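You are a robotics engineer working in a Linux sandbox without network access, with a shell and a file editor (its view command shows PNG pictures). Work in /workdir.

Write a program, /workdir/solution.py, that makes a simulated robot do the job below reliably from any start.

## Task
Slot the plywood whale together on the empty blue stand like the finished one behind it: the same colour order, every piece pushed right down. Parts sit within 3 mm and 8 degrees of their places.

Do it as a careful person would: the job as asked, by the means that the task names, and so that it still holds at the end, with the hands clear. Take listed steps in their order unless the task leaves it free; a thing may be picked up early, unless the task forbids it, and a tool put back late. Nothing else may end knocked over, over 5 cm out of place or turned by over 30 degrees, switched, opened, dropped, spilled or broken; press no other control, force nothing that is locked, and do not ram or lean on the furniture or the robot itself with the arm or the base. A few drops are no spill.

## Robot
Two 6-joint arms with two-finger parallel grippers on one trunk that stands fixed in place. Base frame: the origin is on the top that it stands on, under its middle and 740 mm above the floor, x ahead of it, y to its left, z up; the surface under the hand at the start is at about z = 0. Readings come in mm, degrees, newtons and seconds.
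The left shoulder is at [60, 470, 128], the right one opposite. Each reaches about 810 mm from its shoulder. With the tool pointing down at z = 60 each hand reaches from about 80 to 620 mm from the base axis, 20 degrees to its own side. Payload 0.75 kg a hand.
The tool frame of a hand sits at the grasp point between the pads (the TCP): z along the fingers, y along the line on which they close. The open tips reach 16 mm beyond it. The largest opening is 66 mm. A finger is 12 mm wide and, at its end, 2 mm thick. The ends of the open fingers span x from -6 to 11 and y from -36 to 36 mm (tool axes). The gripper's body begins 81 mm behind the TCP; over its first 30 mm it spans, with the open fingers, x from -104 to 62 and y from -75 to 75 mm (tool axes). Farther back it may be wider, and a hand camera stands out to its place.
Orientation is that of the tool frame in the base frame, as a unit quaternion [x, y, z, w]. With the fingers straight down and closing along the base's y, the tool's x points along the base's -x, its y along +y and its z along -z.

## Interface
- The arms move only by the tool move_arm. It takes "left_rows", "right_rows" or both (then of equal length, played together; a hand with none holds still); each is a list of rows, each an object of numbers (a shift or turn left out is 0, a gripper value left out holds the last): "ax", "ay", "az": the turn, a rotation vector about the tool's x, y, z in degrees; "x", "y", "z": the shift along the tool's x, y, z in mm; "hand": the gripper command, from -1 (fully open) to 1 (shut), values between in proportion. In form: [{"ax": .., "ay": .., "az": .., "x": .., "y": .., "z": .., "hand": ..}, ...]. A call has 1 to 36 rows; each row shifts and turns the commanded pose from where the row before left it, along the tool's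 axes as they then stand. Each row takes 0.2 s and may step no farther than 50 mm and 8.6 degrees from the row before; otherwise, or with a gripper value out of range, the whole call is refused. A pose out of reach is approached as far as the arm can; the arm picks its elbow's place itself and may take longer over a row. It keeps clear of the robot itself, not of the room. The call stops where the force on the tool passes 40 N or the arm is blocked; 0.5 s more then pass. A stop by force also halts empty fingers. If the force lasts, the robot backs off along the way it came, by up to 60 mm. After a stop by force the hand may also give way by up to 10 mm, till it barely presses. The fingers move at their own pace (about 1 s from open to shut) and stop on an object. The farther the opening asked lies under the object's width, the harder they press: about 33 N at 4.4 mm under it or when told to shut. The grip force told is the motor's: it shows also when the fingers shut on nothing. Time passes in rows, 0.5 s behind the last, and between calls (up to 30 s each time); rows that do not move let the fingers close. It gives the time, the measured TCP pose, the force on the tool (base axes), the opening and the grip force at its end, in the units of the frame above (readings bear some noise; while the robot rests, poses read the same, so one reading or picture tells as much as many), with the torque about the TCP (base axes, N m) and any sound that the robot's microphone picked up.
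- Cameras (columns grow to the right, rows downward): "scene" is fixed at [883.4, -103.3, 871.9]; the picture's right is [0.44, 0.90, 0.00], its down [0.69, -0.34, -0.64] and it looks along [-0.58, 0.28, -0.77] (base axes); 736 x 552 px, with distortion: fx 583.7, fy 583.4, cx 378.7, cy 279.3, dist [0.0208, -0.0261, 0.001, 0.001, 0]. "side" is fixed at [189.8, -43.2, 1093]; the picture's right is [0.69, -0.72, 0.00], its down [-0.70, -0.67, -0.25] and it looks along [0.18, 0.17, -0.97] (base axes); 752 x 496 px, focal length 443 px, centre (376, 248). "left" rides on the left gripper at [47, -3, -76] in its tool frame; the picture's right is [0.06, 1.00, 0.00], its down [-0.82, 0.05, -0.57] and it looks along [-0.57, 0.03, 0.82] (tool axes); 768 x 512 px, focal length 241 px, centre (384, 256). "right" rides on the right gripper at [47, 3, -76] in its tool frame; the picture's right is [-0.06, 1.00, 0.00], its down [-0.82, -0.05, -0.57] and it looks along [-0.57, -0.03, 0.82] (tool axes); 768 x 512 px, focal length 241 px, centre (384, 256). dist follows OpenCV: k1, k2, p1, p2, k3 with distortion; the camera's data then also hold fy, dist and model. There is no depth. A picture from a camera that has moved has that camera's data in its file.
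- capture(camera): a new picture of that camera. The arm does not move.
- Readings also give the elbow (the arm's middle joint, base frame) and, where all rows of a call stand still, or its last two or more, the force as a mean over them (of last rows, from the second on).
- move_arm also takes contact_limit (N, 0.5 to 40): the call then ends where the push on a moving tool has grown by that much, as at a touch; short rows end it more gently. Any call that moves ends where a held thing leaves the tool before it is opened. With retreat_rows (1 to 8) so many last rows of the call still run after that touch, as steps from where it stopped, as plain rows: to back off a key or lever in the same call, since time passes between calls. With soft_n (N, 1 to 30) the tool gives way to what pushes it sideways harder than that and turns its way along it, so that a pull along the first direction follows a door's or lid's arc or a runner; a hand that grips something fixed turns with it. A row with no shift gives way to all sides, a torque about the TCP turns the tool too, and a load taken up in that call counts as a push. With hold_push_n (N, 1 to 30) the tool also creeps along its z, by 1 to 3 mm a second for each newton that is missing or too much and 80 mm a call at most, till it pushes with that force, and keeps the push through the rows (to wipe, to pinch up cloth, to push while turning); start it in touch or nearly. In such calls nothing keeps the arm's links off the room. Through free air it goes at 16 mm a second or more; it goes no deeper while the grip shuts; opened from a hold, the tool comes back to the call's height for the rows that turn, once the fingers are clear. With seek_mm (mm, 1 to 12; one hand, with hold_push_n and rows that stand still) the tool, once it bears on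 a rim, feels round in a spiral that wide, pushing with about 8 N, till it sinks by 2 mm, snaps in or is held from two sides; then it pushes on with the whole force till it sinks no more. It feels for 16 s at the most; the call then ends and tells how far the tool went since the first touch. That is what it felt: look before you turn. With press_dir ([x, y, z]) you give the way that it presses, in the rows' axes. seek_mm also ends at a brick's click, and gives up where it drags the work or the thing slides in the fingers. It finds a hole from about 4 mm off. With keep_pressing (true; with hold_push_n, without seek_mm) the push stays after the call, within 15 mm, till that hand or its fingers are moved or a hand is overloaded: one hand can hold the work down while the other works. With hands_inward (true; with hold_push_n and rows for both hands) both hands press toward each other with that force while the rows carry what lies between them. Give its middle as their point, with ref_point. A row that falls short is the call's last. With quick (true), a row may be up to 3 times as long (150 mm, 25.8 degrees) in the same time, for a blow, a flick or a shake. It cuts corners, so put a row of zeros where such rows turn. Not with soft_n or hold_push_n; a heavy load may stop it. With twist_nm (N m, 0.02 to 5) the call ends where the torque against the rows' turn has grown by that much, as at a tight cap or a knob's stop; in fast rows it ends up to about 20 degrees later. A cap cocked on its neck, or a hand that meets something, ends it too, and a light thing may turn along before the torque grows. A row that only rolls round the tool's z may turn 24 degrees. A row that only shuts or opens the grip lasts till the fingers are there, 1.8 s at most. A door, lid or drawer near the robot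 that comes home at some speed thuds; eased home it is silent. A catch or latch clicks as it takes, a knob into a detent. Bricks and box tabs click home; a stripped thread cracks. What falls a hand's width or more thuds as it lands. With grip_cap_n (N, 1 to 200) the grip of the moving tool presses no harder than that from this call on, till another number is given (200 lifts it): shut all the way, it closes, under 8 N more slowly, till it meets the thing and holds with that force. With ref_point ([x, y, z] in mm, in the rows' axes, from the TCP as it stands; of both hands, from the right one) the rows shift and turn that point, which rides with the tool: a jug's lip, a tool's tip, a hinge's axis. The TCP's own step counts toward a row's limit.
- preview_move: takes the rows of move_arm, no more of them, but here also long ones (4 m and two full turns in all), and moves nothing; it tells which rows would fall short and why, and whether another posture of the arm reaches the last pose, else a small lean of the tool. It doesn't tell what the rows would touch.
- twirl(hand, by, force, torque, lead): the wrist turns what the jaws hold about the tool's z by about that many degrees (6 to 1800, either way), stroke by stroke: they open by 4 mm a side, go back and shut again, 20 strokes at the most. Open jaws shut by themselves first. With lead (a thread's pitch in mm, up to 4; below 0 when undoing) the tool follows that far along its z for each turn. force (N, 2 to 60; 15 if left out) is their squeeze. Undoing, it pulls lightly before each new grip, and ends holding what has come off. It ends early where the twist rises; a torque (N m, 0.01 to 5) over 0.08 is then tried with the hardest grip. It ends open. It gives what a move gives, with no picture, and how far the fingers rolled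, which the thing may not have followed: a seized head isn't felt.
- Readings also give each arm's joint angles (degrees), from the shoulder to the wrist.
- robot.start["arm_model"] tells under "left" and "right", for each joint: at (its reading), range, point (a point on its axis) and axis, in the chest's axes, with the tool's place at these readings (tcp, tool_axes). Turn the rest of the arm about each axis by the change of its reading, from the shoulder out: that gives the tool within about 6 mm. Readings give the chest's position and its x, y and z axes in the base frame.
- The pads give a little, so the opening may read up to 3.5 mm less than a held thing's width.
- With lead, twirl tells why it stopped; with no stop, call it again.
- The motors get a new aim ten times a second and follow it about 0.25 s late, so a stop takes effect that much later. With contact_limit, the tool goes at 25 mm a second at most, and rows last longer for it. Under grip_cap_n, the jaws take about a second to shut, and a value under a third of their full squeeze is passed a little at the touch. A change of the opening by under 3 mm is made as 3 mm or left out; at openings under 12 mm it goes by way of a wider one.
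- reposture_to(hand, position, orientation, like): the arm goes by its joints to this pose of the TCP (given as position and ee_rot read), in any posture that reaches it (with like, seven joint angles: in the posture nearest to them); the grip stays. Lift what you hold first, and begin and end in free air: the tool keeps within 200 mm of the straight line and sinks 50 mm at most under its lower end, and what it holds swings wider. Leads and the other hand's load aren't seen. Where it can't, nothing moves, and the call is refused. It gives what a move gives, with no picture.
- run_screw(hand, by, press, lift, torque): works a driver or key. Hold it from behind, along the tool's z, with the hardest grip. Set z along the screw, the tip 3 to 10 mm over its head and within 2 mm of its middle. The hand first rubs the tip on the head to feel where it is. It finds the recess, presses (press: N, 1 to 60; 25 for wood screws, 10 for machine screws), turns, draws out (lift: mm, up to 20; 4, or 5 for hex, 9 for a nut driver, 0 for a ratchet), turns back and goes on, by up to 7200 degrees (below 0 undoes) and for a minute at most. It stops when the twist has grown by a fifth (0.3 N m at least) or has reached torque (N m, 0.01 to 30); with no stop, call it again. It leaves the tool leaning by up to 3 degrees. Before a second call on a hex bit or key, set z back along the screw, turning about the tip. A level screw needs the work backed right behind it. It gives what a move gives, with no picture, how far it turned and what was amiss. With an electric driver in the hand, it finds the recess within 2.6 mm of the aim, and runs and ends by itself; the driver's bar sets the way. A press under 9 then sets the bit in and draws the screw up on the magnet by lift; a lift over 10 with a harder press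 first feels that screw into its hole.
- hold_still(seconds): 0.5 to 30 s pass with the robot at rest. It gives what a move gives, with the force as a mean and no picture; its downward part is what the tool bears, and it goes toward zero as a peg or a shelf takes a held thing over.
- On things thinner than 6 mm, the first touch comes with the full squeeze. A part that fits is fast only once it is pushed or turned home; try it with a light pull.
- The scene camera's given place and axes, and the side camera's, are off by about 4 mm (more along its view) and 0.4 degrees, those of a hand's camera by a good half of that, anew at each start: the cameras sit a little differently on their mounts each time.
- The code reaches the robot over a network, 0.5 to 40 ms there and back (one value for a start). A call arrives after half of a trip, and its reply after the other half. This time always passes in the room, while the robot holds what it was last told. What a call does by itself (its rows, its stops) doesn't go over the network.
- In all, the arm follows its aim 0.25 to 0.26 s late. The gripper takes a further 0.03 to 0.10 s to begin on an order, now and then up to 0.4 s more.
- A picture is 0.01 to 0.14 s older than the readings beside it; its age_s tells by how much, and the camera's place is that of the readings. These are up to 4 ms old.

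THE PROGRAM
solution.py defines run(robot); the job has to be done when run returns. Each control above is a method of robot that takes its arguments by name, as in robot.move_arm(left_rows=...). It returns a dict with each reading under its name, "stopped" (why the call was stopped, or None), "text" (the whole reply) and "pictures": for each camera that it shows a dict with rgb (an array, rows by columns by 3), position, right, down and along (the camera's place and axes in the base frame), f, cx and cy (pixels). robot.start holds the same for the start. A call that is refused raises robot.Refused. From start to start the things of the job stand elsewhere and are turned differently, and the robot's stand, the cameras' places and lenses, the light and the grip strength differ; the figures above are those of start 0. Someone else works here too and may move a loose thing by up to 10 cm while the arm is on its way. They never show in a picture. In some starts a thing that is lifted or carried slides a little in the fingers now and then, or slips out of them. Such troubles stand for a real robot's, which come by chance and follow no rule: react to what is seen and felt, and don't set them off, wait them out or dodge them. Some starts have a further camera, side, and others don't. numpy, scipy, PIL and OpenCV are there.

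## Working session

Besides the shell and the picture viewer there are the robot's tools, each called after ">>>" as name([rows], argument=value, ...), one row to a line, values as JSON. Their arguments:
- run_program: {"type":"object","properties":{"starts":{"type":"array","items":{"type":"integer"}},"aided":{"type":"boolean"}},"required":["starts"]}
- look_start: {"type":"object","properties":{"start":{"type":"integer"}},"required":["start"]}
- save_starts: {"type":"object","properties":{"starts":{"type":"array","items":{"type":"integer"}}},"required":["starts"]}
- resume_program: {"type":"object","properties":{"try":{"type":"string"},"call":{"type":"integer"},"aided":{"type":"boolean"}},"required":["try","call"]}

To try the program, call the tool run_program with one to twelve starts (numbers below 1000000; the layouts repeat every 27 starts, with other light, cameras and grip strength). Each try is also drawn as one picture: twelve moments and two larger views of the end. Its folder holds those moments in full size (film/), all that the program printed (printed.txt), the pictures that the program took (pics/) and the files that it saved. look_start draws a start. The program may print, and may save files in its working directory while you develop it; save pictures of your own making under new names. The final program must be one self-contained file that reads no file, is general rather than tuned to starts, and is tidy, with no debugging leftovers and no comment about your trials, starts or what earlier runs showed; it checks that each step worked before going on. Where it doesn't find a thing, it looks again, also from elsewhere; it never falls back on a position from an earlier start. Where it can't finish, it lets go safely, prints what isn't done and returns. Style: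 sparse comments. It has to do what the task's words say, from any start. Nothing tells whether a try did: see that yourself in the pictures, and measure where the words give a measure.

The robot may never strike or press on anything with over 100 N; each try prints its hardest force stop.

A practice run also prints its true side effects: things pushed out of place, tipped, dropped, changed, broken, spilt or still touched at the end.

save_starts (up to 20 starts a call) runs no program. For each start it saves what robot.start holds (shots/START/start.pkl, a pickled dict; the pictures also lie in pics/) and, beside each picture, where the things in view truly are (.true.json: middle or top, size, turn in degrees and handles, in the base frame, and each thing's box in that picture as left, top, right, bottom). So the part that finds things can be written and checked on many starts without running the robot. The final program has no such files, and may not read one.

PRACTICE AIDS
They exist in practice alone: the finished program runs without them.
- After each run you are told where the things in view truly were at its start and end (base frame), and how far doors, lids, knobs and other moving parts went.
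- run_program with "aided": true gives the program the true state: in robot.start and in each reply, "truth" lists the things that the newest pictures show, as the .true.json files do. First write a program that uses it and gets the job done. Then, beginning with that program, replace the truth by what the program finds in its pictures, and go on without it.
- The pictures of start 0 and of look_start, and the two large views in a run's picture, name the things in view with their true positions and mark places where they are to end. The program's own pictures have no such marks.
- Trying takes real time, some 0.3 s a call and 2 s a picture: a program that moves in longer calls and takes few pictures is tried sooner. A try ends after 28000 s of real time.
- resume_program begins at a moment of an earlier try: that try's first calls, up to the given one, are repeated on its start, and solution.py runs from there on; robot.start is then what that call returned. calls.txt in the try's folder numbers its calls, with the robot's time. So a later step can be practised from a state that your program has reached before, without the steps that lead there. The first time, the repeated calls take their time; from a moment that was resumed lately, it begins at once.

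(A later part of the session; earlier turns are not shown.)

```bash
cd /workdir; ls; ls src dev; wc -l src/*.py; ls runs* 2>/dev/null | head -50
```

```text
__pycache__
dev
pics
runs
shots
solution.py
src
start0
dev:
a.png
b.png
ba.py
base.py
bodyP.npy
build.sh
c.png
c1.py
c2.py
c3.py
chaos.py
colstat.py
d1.py
d2.py
dbg.py
exp1.py
exp2.py
exp3.py
exp4.py
exp5.py
f1.py
k1.py
k2.py
k3.py
k4.py
k_008_start17.pkl
k_008_start22.pkl
k_008_start3.pkl
lib0.py
lib1.py
m.py
main.py
mast.py
mk.sh
mkc.sh
mock.py
mock0.py
mont.py
s1.py
s2.py
s3.py
s4.py
s5.py
sheet.py
sl.py
src_old
src_v2
src_v3
src_v4
src_v5
sum.py
t1.py
t2.py
t3.py
t4.py
t5.py
tab.py
tr.py
trace.py
v1.py
v2.py
v3.py
v4.py
v5.py
v6.py
watchdog.py
zoom.py

src:
a_geom.py
b_shape.py
c_kit.py
d_vision.py
e_arm.py
f_plan.py
g_cell.py
h_survey.py
i_job.py
   54 src/a_geom.py
  112 src/b_shape.py
   65 src/c_kit.py
  401 src/d_vision.py
  341 src/e_arm.py
  113 src/f_plan.py
  158 src/g_cell.py
  271 src/h_survey.py
  338 src/i_job.py
 1853 total
002_start1
004_start0
005_start2
006_start0
007_start17
007_start3
008_start17
008_start22
008_start3
009_start17
009_start3
010_start11
010_start5
011_start0
011_start11
011_start17
011_start3
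012_start1
012_start12
012_start13
012_start2
012_start4
012_start7
013_start10
013_start14
013_start24
013_start31
013_start39
013_start6
013_start8
013_start9
014_start0
014_start10
014_start13
014_start3
```

```bash
cd /workdir; cat src/a_geom.py src/b_shape.py src/c_kit.py src/d_vision.py
```

```text
import itertools
from collections import namedtuple

import cv2
import numpy as np
from scipy import ndimage
from scipy.optimize import linear_sum_assignment
from scipy.spatial.distance import cdist
from scipy.spatial.transform import Rotation


# ---------------------------------------------------------------- frames

def frame(p=(0, 0, 0), R=np.eye(3)):
    T = np.eye(4)
    T[:3, :3], T[:3, 3] = R, p
    return T


def shift(x=0.0, y=0.0, z=0.0):
    return frame((x, y, z))


def turn(axis, degrees):
    return frame(R=Rotation.from_euler(axis, degrees, degrees=True).as_matrix())


def inv(T):
    return frame(-T[:3, :3].T @ T[:3, 3], T[:3, :3].T)


def apply(T, points):
    return np.asarray(points, float) @ T[:3, :3].T + T[:3, 3]


def from_vec(v):
    """Six numbers (a shift in mm, a rotation vector in degrees) as a frame."""
    return frame(v[:3], Rotation.from_rotvec(v[3:], degrees=True).as_matrix())


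def to_vec(T):
    return np.r_[T[:3, 3], Rotation.from_matrix(T[:3, :3]).as_rotvec(degrees=True)]


def heading(T):
    return np.degrees(np.arctan2(T[1, 0], T[0, 0]))


def on_table(x, y, yaw):
    return shift(x, y) @ turn("z", yaw)


def unit(v):
    return v / np.maximum(np.linalg.norm(v, axis=-1, keepdims=True), 1e-9)


# ---------------------------------------------------------------- shapes

class Shape:
    """An extruded outline: an upright plate (x, z) or a slab that lies flat (x, y)."""
    CELL, RIM = 0.5, 12.0

    def __init__(self, outline, thick, upright=True, bevel=0.3):
        poly = np.array(outline, float)
        if cv2.contourArea(poly.astype(np.float32), oriented=True) < 0:
            poly = poly[::-1]
        self.poly, self.half, self.bevel, self.upright = poly, thick / 2, bevel, upright
        self.place = turn("x", 90) if upright else shift(z=thick / 2)
        sides = np.roll(poly, -1, 0) - poly
        self.side_normal = unit(sides[:, ::-1] * [1, -1])
        before = np.roll(sides, 1, 0)
        self.convex = before[:, 0] * sides[:, 1] - before[:, 1] * sides[:, 0] > 0
        ends = np.cumsum(np.linalg.norm(sides, axis=1))
        along = np.arange(0.6, ends[-1], 1.25)
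        k = np.searchsorted(ends, along)
        self.rim = poly[k] + sides[k] - unit(sides[k]) * (ends[k] - along)[:, None]
        self.rim_normal = self.side_normal[k]
        self.low, self.high = poly.min(0), poly.max(0)
        self.middle = apply(self.place, np.r_[(self.low + self.high) / 2, 0])
        self.upside_down = shift(*self.middle) @ turn("y", 180) @ shift(*-self.middle)
        self.radius = np.linalg.norm(np.r_[self.high - self.low, thick]) / 2
        size = np.ceil((self.high - self.low + 2 * self.RIM) / self.CELL).astype(int)
        mask = np.zeros(size[::-1], np.uint8)
        cv2.fillPoly(mask, [np.round(self.cells(poly) * 16).astype(np.int32)], 1, shift=4)
        self.field = (ndimage.distance_transform_edt(mask == 0) - ndimage.distance_transform_edt(mask)) * self.CELL
        pitch, margin = np.sqrt((mask.sum() * self.CELL ** 2) / 50).round(), 1.5 + 1.2 * self.half
        around = (self.rim + margin * self.rim_normal)[::int(pitch)]
        self.within = np.vstack([self.in_space(self.inner_points(pitch, 1.5), w) for w in ([0] if upright else [-self.half, self.half])])
        self.around = self.in_space((around[self.outside(around) > 0.8 * margin] / 2).round() * 2)

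    def in_space(self, uv, w=0.0):
        return apply(self.place, np.c_[uv, np.full(len(uv), w)])

    def cells(self, uv):
        return (uv - self.low + self.RIM) / self.CELL

    def outside(self, uv):
        """Signed distance from the outline."""
        c = self.cells(uv)
        k = np.clip(np.round(c), 0, np.array(self.field.shape[::-1]) - 1).astype(int)
        return self.field[k[..., 1], k[..., 0]] + np.linalg.norm(np.maximum(abs(c - k) - 0.5, 0), axis=-1) * self.CELL

    def distance(self, points):
        p = apply(inv(self.place), points)
        d = np.stack([self.outside(p[..., :2]), abs(p[..., 2]) - self.half], -1)
        return np.linalg.norm(np.maximum(d, 0), axis=-1) + np.minimum(d.max(-1), 0)

    def inner_points(self, pitch, margin):
        nx, ny = (self.high - self.low) // pitch / 2
        grid = np.mgrid[-nx:nx + 0.5, -ny:ny + 0.5].reshape(2, -1).T * pitch + (self.low + self.high) / 2
        return grid[self.outside(grid) < -margin]

    def balls(self, T):
        """Balls that fill a plate which lies at T."""
        spots = np.vstack([(self.rim - self.half * self.rim_normal)[::5], self.inner_points(14, 6)])
        return np.c_[apply(T, self.in_space(spots)), np.full(len(spots), self.half)]

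    def contour(self, eye):
        """Points of the silhouette seen from eye, with the surface normals there."""
        eye = apply(inv(self.place), eye)
        facing = ((eye[:2] - self.rim) * self.rim_normal).sum(1) > 0
        points, tangents, outward = [], [], []
        for s in (-1, 1):
            k = facing != (s * eye[2] > self.half)
            n, one = self.rim_normal[k], np.ones((k.sum(), 1))
            points.append(np.hstack([self.rim[k] - self.bevel * n, one * s * (self.half - self.bevel)]))
            tangents.append(np.hstack([n[:, ::-1] * [-1, 1], 0 * one]))
            outward.append(np.hstack([n, s * one]))
        facing = ((eye[:2] - self.poly) * self.side_normal).sum(1) > 0
        k = self.convex & (facing != np.roll(facing, 1))
        n, one = unit(self.side_normal + np.roll(self.side_normal, 1, 0))[k], np.ones((k.sum(), 1))
        for w in np.linspace(-1, 1, int(self.half * 1.4)) * (self.half - 1.2 - self.bevel):
            points.append(np.hstack([self.poly[k] - self.bevel * n, w * one]))
            tangents.append(one * [0, 0, 1])
            outward.append(np.hstack([n, 0 * one]))
        points, tangents, outward = map(np.vstack, (points, tangents, outward))
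        normals = unit(np.cross(tangents, points - eye))
        normals *= np.sign((normals * outward).sum(1))[:, None]
        R = self.place[:3, :3]
        return apply(self.place, points + self.bevel * normals), normals @ R.T

    def hit(self, eye, points):
        """Where the rays from eye through the points first enter the shape (1: at the point)."""
        back = inv(self.place)
        eye = apply(back, eye)
        rays = apply(back, points) - eye
        with np.errstate(divide="ignore", invalid="ignore"):
            a, b = (np.r_[self.low, -self.half] - eye) / rays, (np.r_[self.high, self.half] - eye) / rays
        t, end = np.maximum(np.minimum(a, b).max(1), 0), np.maximum(a, b).min(1)
        found = np.full(len(rays), np.inf)
        speed = np.linalg.norm(rays[:, :2], axis=1) + 1e-6
        live = np.flatnonzero(t <= end)
        for _ in range(40):
            if not len(live):
                break
            d = self.outside(eye[:2] + rays[live, :2] * t[live, None])
            found[live[d < 0]] = t[live[d < 0]]
            t[live] += np.maximum(d, 0.7) / speed[live]
            live = live[(d >= 0) & (t[live] <= end[live])]
        return found


def rounded_box(length, width, radius):
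    arc = np.radians(np.linspace(0, 90, 5))
    corner = np.c_[length / 2 - radius + radius * np.cos(arc), width / 2 - radius + radius * np.sin(arc)]
    return np.vstack([corner, corner[::-1] * [-1, 1], -corner, corner[::-1] * [1, -1]])


# ---------------------------------------------------------------- the kit (mm)

PLY = 6.0
GROOVE_PITCH, LAST_GROOVE, ACROSS_BLOCK = 42.0, 63.0, shift(z=8) @ turn("z", -90)
STAND_TOP, TAB_DEPTH = 24.0, 16.0
IN_RAIL, ON_STAND = shift(z=8), shift(-6.6, 0, STAND_TOP - TAB_DEPTH)
# from the head: place along the back, slot bottom, the back's height on the head's and on the tail's side
SLOTS = [(-89.1, 111.8, 126.7, 130.9), (-59.3, 85.9, 133.6, 133.9), (-31.4, 84.7, 132.9, 131.4), (-3.5, 82.7, 128.3, 125.5),
         (24.4, 78.7, 120.5, 116.8), (52.3, 72.6, 110.3, 105.7), (80.3, 67.6, 98.8, 95.5), (135.8, 121.4, 138.8, 136.8)]
RIB_SIZES = {"red": (58, 106), "orange": (57.6, 104.5), "yellow": (55.6, 99.3), "green": (52.7, 91.2), "blue": (48.6, 81), "purple": (43.9, 70)}
TABS = [(-69.2, -33.7), (46.9, 70.2)]


def back_slot(x, bottom, left, right):
    lip = min(left, right)
    side = np.array([(5.5, lip), (3.45, lip - 4.9), (3.45, bottom)])
    return [(x + 5.5, right + 0.01), *(side + [x, 0]), *(side[::-1] * [-1, 1] + [x, 0]), (x - 5.5, left + 0.01)]


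def body_outline():
    line = [(-122.2, 75.8), (-120.1, 64.4), (-115.4, 54.3), (-108, 46.2), (-99, 41.8), (-85.5, 39.3)]
    for a, b in TABS:
        line += [(a, 38.4), (a, 1.2), (a + 1, 0.2), (b - 1, 0.2), (b, 1.2), (b, 38.8)]
    line += [(85.6, 41.2), (100.4, 44.5), (115.6, 50.3), (129.4, 58.7), (140.7, 70), (148.2, 84), (152.4, 99.6),
             (154.4, 114.3), (153.1, 126.3), (147.7, 134.2), *back_slot(*SLOTS[-1]), (122.8, 134.5), (119, 127.7),
             (118.4, 117.4), (116.8, 106.9), (112, 100.4), (104.6, 95.8), (95.8, 94.5)]
    for slot in SLOTS[-2::-1]:
        line += back_slot(*slot)
    return line + [(-100.3, 123.6), (-110.3, 115.9), (-117.6, 105.3), (-121.7, 90.4)]


def slotted(half, depth):
    """A symmetric piece from the right half of its outline, with a slot up from its foot."""
    half = np.vstack([[(3.3, depth), (3.3, 5), (5.5, 0)], half])
    return np.vstack([half, half[half[:, 0] > 0][::-1] * [-1, 1]])


def arc(x, z, radius, first, last, count):
    angle = np.radians(np.linspace(first, last, count))
    return (radius * np.c_[np.cos(angle), np.sin(angle)] + [x, z]).round(2)


def rib_outline(width, height, power=2.62, cut=0.82):
    circle = arc(0, 0, 1000, -np.degrees(np.arcsin(cut ** (power / 2))), 90, 26) / 1000
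    oval = np.sign(circle) * abs(circle) ** (2 / power)
    return slotted((oval + [0, cut]) * [width / 2, height / (1 + cut)], height / 2 - 1)


def in_slot(slot, depth):
    return shift(slot[0], 0, slot[1] - depth) @ turn("z", 90)


DEPTHS = [18.2, *(height / 2 - 1 for _, height in RIB_SIZES.values()), 18.2]
SPOUT = slotted([(14, 0), (15, 1), (15, 40.5), *arc(17, 50.5, 10, -85, 112, 12), (11, 59), *arc(0, 60, 11, 15, 90, 6)], DEPTHS[0])
TAIL = slotted([(15.5, 0), (17.2, 3), (17, 16), (17.6, 27), (19, 31.8), (21.3, 35.5), (26.9, 40.6), (34, 45.5), (37.6, 49), (40.2, 53.1),
                (42.4, 57.5), (43.4, 62), (43.3, 65.3), (42.3, 68), (40, 69.9), (37.2, 70.8), (28.2, 70.9), (19.2, 69.2), (14.8, 67.5),
                (10.8, 65), (5, 59.3), (2.6, 57.2), (0, 56.5)], DEPTHS[-1])

BODY = Shape(body_outline(), PLY)
PIECES = [Shape(line, PLY) for line in [SPOUT, *(rib_outline(*size) for size in RIB_SIZES.values()), TAIL]]
STAND = Shape(rounded_box(220, 90, 6), STAND_TOP, False, 0.8)
RAIL = Shape(rounded_box(200, 56, 4), 22, False, 2)
BLOCK = Shape(rounded_box(176, 84, 4), 22, False, 2)


# ---------------------------------------------------------------- what is where

class Thing:
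    """A frame that rides on its parent, with a shape and a colour if it can be seen."""

    def __init__(self, name, parent=None, pose=np.eye(4), shape=None, colour=""):
        self.name, self.parent, self.pose, self.shape, self.colour = name, parent, pose, shape, colour

    def world(self):
        return self.pose if self.parent is None else self.parent.world() @ self.pose

    def rides_on(self, other):
        return self is other or (self.parent is not None and self.parent.rides_on(other))

    def nudge(self, move):
        self.pose = self.pose @ from_vec(move)

    def lever(self):
        return np.eye(6)


def carry_over(T):
    """Turns a small move of the frame T into the same move of the frame that T is given in."""
    R, M = T[:3, :3], np.zeros((6, 6))
    M[:3, :3], M[3:, 3:], M[:3, 3:] = R, R, np.radians(np.cross(T[:3, 3], R.T).T)
    return M


class Belief:
    """How far off the things may be: one covariance over six numbers (mm, degrees) for each."""

    def __init__(self):
        self.things, self.cov = [], np.zeros((0, 0))

    def span(self, thing):
        if thing not in self.things:
            self.things.append(thing)
            self.cov = np.pad(self.cov, (0, 6))
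        first = 6 * self.things.index(thing)
        return slice(first, first + 6)

    def loosen(self, thing, give, about=np.eye(4)):
        k, root = self.span(thing), carry_over(about) * give
        self.cov[k, k] += root @ root.T

    def put(self, thing, parent, pose, give, about=np.eye(4)):
        k = self.span(thing)
        self.cov[k], self.cov[:, k], thing.parent, thing.pose = 0, 0, parent, pose
        self.loosen(thing, give, about)

    def slopes(self, thing, reference):
        """How each of the numbers moves the thing, in its own axes, against the reference."""
        back, A = inv(thing.world()), np.zeros((6, len(self.cov)))
        for node in self.things:
            sign = thing.rides_on(node) - (reference is not None and reference.rides_on(node))
            if sign:
                A[:, self.span(node)] = sign * carry_over(back @ node.world()) @ node.lever()
        return A

    def spread(self, thing, reference=None):
        A = self.slopes(thing, reference)
        return np.sqrt(np.diag(A @ self.cov @ A.T).clip(0))

    def remember(self):
        return [(t, dict(vars(t))) for t in self.things], self.cov.copy()

    def recall(self, memory):
        for thing, state in memory[0]:
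            vars(thing).update(state)
        self.things, self.cov = [thing for thing, _ in memory[0]], memory[1].copy()


# ---------------------------------------------------------------- seeing

# hue, its spread, least and most saturation, after balancing on the table's colour
COLOURS = {"red": (0, 9, 0.5, 1), "orange": (22, 8, 0.7, 1), "yellow": (46, 9, 0.66, 1), "green": (112, 26, 0.35, 1),
           "teal": (174, 23, 0.22, 1), "blue": (221, 14, 0.36, 1), "purple": (280, 25, 0.28, 1),
           "wood": (26, 8, 0.35, 0.7), "table": (48, 9, 0.33, 0.6), "white": (0, 999, 0, 0.3)}
TABLE_RGB = np.array([1.0, 0.88, 0.535])


def step(x, width):
    return np.clip(0.5 + x / width, 0, 1)


def likeness(rgb, colour):
    """How well balanced pixels (0 to 1) fit a colour's name, from 0 to 1."""
    if colour == "rib":
        return np.max([likeness(rgb, each) for each in RIB_SIZES], axis=0)
    hsv = cv2.cvtColor(np.ascontiguousarray(rgb, np.float32).reshape(-1, 1, 3), cv2.COLOR_RGB2HSV).reshape(rgb.shape)
    hue, sat, value = np.moveaxis(hsv, -1, 0)
    mid, spread, low, high = COLOURS[colour]
    off = abs((hue - mid + 180) % 360 - 180)
    return (step(spread * 1.2 - off, spread * 0.8) * step(sat - low + (low == 0), 0.12) * step(high - sat + (high == 1), 0.1)
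            * step(value - (0.28 if colour == "white" else 0.06), 0.06))


def in_shade(rgb, colour):
    """In the shade, lit only by the yellow table, the cool colours turn grey."""
    value = rgb.max(-1)
    return 0.6 * step(0.22 - value, 0.06) * step(rgb[..., 2] / (value + 1e-3) - 0.65, 0.15) * (COLOURS.get(colour, [0])[0] > 150)


def table_balance(rgb):
    """Channel gains that give the table its usual colour."""
    rgb, gains = rgb[::4, ::4].astype(np.float32) / 255, np.ones(3)
< truncated lines 340-390 >
...ure and in front of the robot."""
        local = apply(inv(self.camera.world()), points)
        px = self.pixels(local)
        return px, (local[..., 2] > 15) & self.open_at(px, np.linalg.norm(local, axis=-1))

    def first_hits(self, points, things):
        """For the rays through the points: how far along them each thing is met."""
        eye = self.camera.world()[:3, 3]
        rays, hits = unit(points - eye), np.full((len(things), len(points)), np.inf)
        for k, thing in enumerate(things):
            T = thing.world()
            if (np.linalg.norm(np.cross(rays, apply(T, thing.shape.middle) - eye), axis=1) < thing.shape.radius).any():
                hits[k] = thing.shape.hit(apply(inv(T), eye), apply(inv(T), points))
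        return hits

    def outline(self, thing, scene):
        """The thing's visible silhouette: its own points, their pixels, the normals, the colours behind."""
        camera = self.camera.world()
        T = inv(camera) @ thing.world()
        own, normals = thing.shape.contour(inv(T)[:3, 3])
        local, normals = apply(T, own), normals @ T[:3, :3].T
        px, across, away = self.pixels(local), unit(normals[:, :2]), np.linalg.norm(local, axis=1)
        keep = np.flatnonzero((local[:, 2] > 15) & self.open_at(px + 3 * across, away) & self.open_at(px - 2 * across, away))
        keep = keep[np.unique(np.c_[px[keep] // 2.5, across[keep] > 0.01], axis=0, return_index=True)[1]]
        own, local, normals, px, across, away = (a[keep] for a in (own, local, normals, px, across, away))
        width = 1.5 * local[:, 2:] / self.f[0]
        spots = np.vstack([local + normals * np.maximum(0.7, width), local - normals * width])
        beyond, within = np.hsplit(self.first_hits(apply(camera, spots), scene), 2)
        others = np.array([t is not thing for t in scene])
        clear = (np.minimum(beyond.min(0), within[others].min(0, initial=np.inf)) > 1 - 2 / away) & np.isinf(beyond[~others][0])
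        behind = np.where(np.isfinite(beyond.min(0)), np.array([t.colour for t in scene])[beyond.argmin(0)], "")
        return own[clear], px[clear], across[clear], behind[clear]

    def slopes(self, thing, own, across):
        """The pixels of the thing's points, and how far they go along their normals as it moves."""
        T = inv(self.camera.world()) @ thing.world()
        local = apply(T, own)
        slope = across * self.f / local[:, 2:]
        slope = np.c_[slope, -(slope * local[:, :2]).sum(1) / local[:, 2]] @ T[:3, :3]
        return self.pixels(local), np.c_[slope, np.radians(np.cross(own, slope))]


class View(Eye):
    """One picture."""

    def __init__(self, picture, camera, balls, balance):
        super().__init__(picture, camera, balls)
        self.rgb = cv2.GaussianBlur(picture["rgb"].astype(np.float32) * (balance / 255).astype(np.float32), (0, 0), 0.5)
        self.maps = {}

    def like(self, colour, blur=0.0):
        if (colour, blur) not in self.maps:
            self.maps[colour, blur] = (cv2.GaussianBlur(self.like(colour), (0, 0), blur) if blur
                                       else likeness(self.rgb, colour).astype(np.float32))
        return self.maps[colour, blur]

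    def unexplained(self, colour, known):
        """The likeness to a colour, but for where known things of that colour are."""
        free, back = np.ones(self.size[::-1], np.uint8), inv(self.camera.world())
        for thing in known:
            if thing.colour == colour or {thing.colour, colour} & {"rib"}:
                faces = [apply(back @ thing.world(), thing.shape.in_space(thing.shape.poly, w)) for w in np.linspace(-1, 1, 3) * thing.shape.half]
                for face in faces:
                    if face[:, 2].min() > 15:
                        px = self.pixels(face).round().astype(np.int32)
                        cv2.polylines(cv2.fillPoly(free, [px], 0), [px], True, 0, 3)
        return self.like(colour) * free

    def showing(self, thing, scene, colour):
        """How much like the colour each visible spot of the thing is."""
        points = apply(thing.world(), thing.shape.within)
        px, clear = self.project(points)
        clear &= self.first_hits(points, [t for t in scene if t is not thing]).min(0, initial=np.inf) > 1
        return sample(self.like(colour), px[clear])

    def find_edges(self, px, across, colour, behind, reach):
        """How far along each normal the thing's colour ends, and how plain that edge is."""
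        offsets = np.arange(-reach - 4, reach + 4.01, 0.5)
        spots = px[:, None] + across[:, None] * offsets[:, None]
        side = across[:, None, ::-1] * [1, -1]
        profile = sum(sample(self.rgb, spots + k * side) for k in (-0.8, 0, 0.8)) / 3
        mine = ndimage.uniform_filter1d(np.maximum(likeness(profile, colour), in_shade(profile, colour)), 3, axis=1)
        tone = np.log(profile + 0.06)
        change = tone[:, 4:] - tone[:, :-4]
        change = np.linalg.norm(change - 0.6 * change.mean(-1, keepdims=True), axis=-1)
        k = np.arange(8, len(offsets) - 8)
        strength = change[:, k - 2]
        peak = (strength >= change[:, k - 3]) & (strength > change[:, k - 1]) & (strength > 0.05)
        alike = (behind == colour)[:, None] | (colour == "white")
        score = (peak * np.minimum(strength / 0.2, 1) * (1 + 0.3 * np.minimum(strength, 1)) * mine[:, k - 4]
                 * (1 - np.where(alike, 0.5, 0.9) * mine[:, k + 4]))
        best = k[(score * np.exp(-0.5 * (offsets[k] / reach) ** 2)).argmax(1)]
        rows = np.arange(len(px))
        window = profile[rows[:, None], best[:, None] + np.arange(-4, 5)]
        contrast = window[:, 0] - window[:, -1]
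        share = ((window - window[:, -1:]) * contrast[:, None]).sum(-1) / ((contrast ** 2).sum(-1)[:, None] + 1e-6)
        fine = 0.5 * (np.clip(share, -0.2, 1.2).sum(1) - 4.5)
        return offsets[best] + np.clip(fine, -1, 1), np.minimum(score[rows, best - 8], 1)

    def swing(self, seen, scene, degrees):
        """The turn of the camera, up to so many degrees, that best lays the things on their colours."""
        marks = []
        for thing in seen:
            _, px, across, behind = self.outline(thing, scene)
            k = np.flatnonzero(behind != thing.colour)[::2]
            spots = np.vstack([px[k] - 2 * across[k], px[k] + 3 * across[k]])
            marks.append((thing.colour, 100 * np.c_[(spots - self.centre) / self.f, np.ones(len(spots))]))
        best = np.zeros(3)
        for spans, counts, blur in (((1, 1, 0.5), (13, 13, 3), degrees * 0.4), ((0.25, 0.25, 0.3), (7, 7, 5), 1.0)):
            axes = [np.linspace(-degrees, degrees, n) * span for span, n in zip(spans, counts)]
            turns = best + np.stack(np.meshgrid(*axes), -1).reshape(-1, 3)
            R, score = Rotation.from_rotvec(turns, degrees=True).as_matrix(), -((turns / degrees) ** 2).sum(1)
            for colour, rays in marks:
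                inside, outside = np.hsplit(sample(self.like(colour, blur), self.pixels(rays @ R)), 2)
                score += (inside - outside).sum(1)
            best = turns[score.argmax()]
        return np.r_[0, 0, 0, best]


class Fit:
    """Corrects the belief, cameras and arms included, till the silhouettes lie on the pictures' edges."""

    def __init__(self, belief, views, seen, scene, coarse=()):
        self.belief, self.prior, self.moved = belief, belief.cov, np.zeros(len(belief.cov))
        for view in coarse:
            A = belief.slopes(view.camera, seen[0])
            cov = A @ self.prior @ A.T
            swing = view.swing(seen, scene, float(np.clip(3 * np.sqrt(cov.diagonal()[3:].max()) + 2, 3, 11)))
            self.move_to(self.moved + self.prior @ A.T @ np.linalg.solve(cov + 0.01 * np.eye(6), swing))
        widest = np.inf
        for cap in (13, 8, 5, 3, 2):
            if cap < widest or cap == 2:
                widest = self.match(views, seen, scene, cap)
                for share in (2, 3, 4):
                    self.improve(share)
        self.surprise = self.moved @ np.linalg.solve(self.prior + 1e-6 * np.eye(len(self.prior)), self.moved)

    def move_to(self, moved):
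        for thing, move in zip(self.belief.things, (moved - self.moved).reshape(-1, 6)):
            if move.any():
                thing.nudge(move)
        self.moved = moved

    def match(self, views, seen, scene, cap):
        self.marks = []
        for view, thing in itertools.product(views, seen):
            own, px, across, behind = view.outline(thing, scene)
            if len(own) > 5:
                J = view.slopes(thing, own, across)[1] @ self.belief.slopes(thing, view.camera)
                reach = min(cap, max(2, round(3 * np.sqrt(((J @ self.prior) * J).sum(1).mean()))))
                offset, plain = view.find_edges(px, across, thing.colour, behind, reach)
                self.marks.append((view, thing, own, px + across * offset[:, None], across, plain, reach))
        return max((mark[-1] for mark in self.marks), default=0)

    def improve(self, share):
        count = len(self.moved)
        normal, pull = np.zeros((count, count)), np.zeros(count)
        for view, thing, own, found, across, plain, reach in self.marks:
            px, J = view.slopes(thing, own, across)
            miss, scale = ((found - px) * across).sum(1), max(reach / share, 0.6)
            weight = plain * (plain > 0.15) / (1 + (miss / scale) ** 2) ** 2 / max(1, scale) / (0.4 + len(own) / 80)
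            if thing.colour == "wood":
                weight /= 10
            A = self.belief.slopes(thing, view.camera)
            normal += A.T @ (J.T @ (J * weight[:, None])) @ A
            pull += A.T @ (J.T @ (miss * weight))
        cov = np.linalg.solve(np.eye(count) + self.prior @ normal, self.prior)
        self.belief.cov = (cov + cov.T) / 2
        self.move_to(self.belief.cov @ (pull + normal @ self.moved))

    def support(self, *things, view=None):
        """The share of the things' silhouette points that lie on an edge, and how many points there are."""
        good = total = 0
        for v, thing, own, found, across, plain, _ in self.marks:
            if thing in things and view in (None, v):
                miss = ((found - v.slopes(thing, own, across)[0]) * across).sum(1)
                good, total = good + ((abs(miss) < 1.2) & (plain > 0.15)).sum(), total + len(own)
        return good / max(total, 1), total


class Hunt:
    """Tells how well things would cover their colours, where the known things don't explain these."""

    def __init__(self, views, known):
        self.views, self.known, self.maps = views, known, {}

    def evidence(self, colour, points, inside, doubt=0):
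        total, count = 0, 0
        for view in self.views:
            if (view, colour) not in self.maps:
                own = view.unexplained(colour, self.known)
                self.maps[view, colour] = (-own, own - view.like("table"))
            px, clear = view.project(points)
            total, count = total + sample(self.maps[view, colour][inside], px) * clear, count + clear
        return (total / np.maximum(count + doubt, 1)).astype(np.float32)

    def patches(self, thing, near):
        """Spots in space, the likeliest first, at which the views agree on a lone patch of the thing's colour."""
        pitch, heights = 8, np.array([4, 14, 26, 42, 62, 88, 118, 148])
        grid = np.stack(np.meshgrid(np.arange(-300, 640, pitch), np.arange(-640, 640, pitch), heights, indexing="ij"), -1)
        own = cv2.GaussianBlur(-self.evidence(thing.colour, grid, 0, 1), (0, 0), 1)
        r = int(thing.shape.radius / pitch) + 2
        ring = cv2.circle(np.zeros((2 * r + 1, 2 * r + 1), np.uint8), (r, r), r, 1)
        score = (own - 0.6 * cv2.dilate(own, ring) - heights / 1500) / (1 + ((grid[..., :2] - near) ** 2).sum(-1) / 500 ** 2)
        peaks = (score == ndimage.maximum_filter(score, (2 * r + 1, 2 * r + 1, 5))) & (score > 0.15)
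        return grid[peaks][np.argsort(-score[peaks])]

    def tumble(self, thing, spot):
        """Poses about the spot, the likeliest first, for a plate that may lie or lean in any way."""
        options, reach = [], 0.45 * thing.shape.radius
        leans = [(tilt, azimuth) for tilt, count in ((0, 1), (20, 6), (42, 10), (66, 14), (90, 16))
                 for azimuth in np.linspace(0, 360, count, endpoint=False)]
        for (tilt, azimuth), lift in itertools.product(leans, (-10, 0, 10)):
            plane = shift(*spot) @ turn("z", azimuth) @ turn("y", tilt) @ shift(z=lift)
            for side in (90, -90)[:1 + (thing.shape is BODY)]:
                ghost = Thing("ghost", None, plane @ turn("x", side) @ shift(*-thing.shape.middle), thing.shape, thing.colour)
                score, move = self.sweep([ghost], plane, (reach, reach), 180, thing.shape.radius / 12)
                lowest = apply(move @ ghost.pose, thing.shape.in_space(thing.shape.poly))[:, 2].min()
                options.append((score + min(lowest + 3, 0) / 50, move @ ghost.pose))
        return [pose for _, pose in sorted(options, key=lambda option: -option[0])]

    def sweep(self, group, plane, reach, degrees, pitch):
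        """The best score, and the move that gives it, as the group slides and turns in the plane's x and y."""
        size = sum(thing.shape.radius for thing in group)
        marks = [(thing.colour, inside, thing.shape.radius / size / len(points), apply(inv(plane) @ thing.world(), points))
                 for thing in group for inside, points in enumerate((thing.shape.around, thing.shape.within)) if inside or thing.colour != "rib"]
        points = np.vstack([mark[3] for mark in marks])
        kinds = [(colour, inside, weight, round(z / pitch / 2) * pitch * 2) for colour, inside, weight, spots in marks for z in spots[:, 2]]
        radius = np.linalg.norm(points[:, :2], axis=1).max()
        pad, (nx, ny) = int(radius / pitch) + 1, (np.array(reach) // pitch).astype(int)
        grid = np.moveaxis(np.mgrid[-nx - pad:nx + pad + 1, -ny - pad:ny + pad + 1, :1], 0, -1)[:, :, 0] * pitch
        layers = {(colour, inside, z): self.evidence(colour, apply(plane, grid + [0, 0, z]), inside)
                  for colour, inside, z in {(colour, inside, z) for colour, inside, _, z in kinds}}
        best = (-np.inf, None)
        for angle in np.linspace(-degrees, degrees, 2 * int(np.radians(degrees) * radius / pitch / 2) + 3):
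            cells = np.round(apply(turn("z", angle), points)[:, :2] / pitch).astype(int) + pad
            score = np.zeros((2 * nx + 1, 2 * ny + 1), np.float32)
            for (i, j), (colour, inside, weight, z) in zip(cells, kinds):
                score += np.float32(weight) * layers[colour, inside, z][i:i + 2 * nx + 1, j:j + 2 * ny + 1]
            i, j = np.unravel_index(score.argmax(), score.shape)
            if score[i, j] > best[0]:
                best = (score[i, j], plane @ on_table((i - nx) * pitch, (j - ny) * pitch, angle) @ inv(plane))
        return best
```

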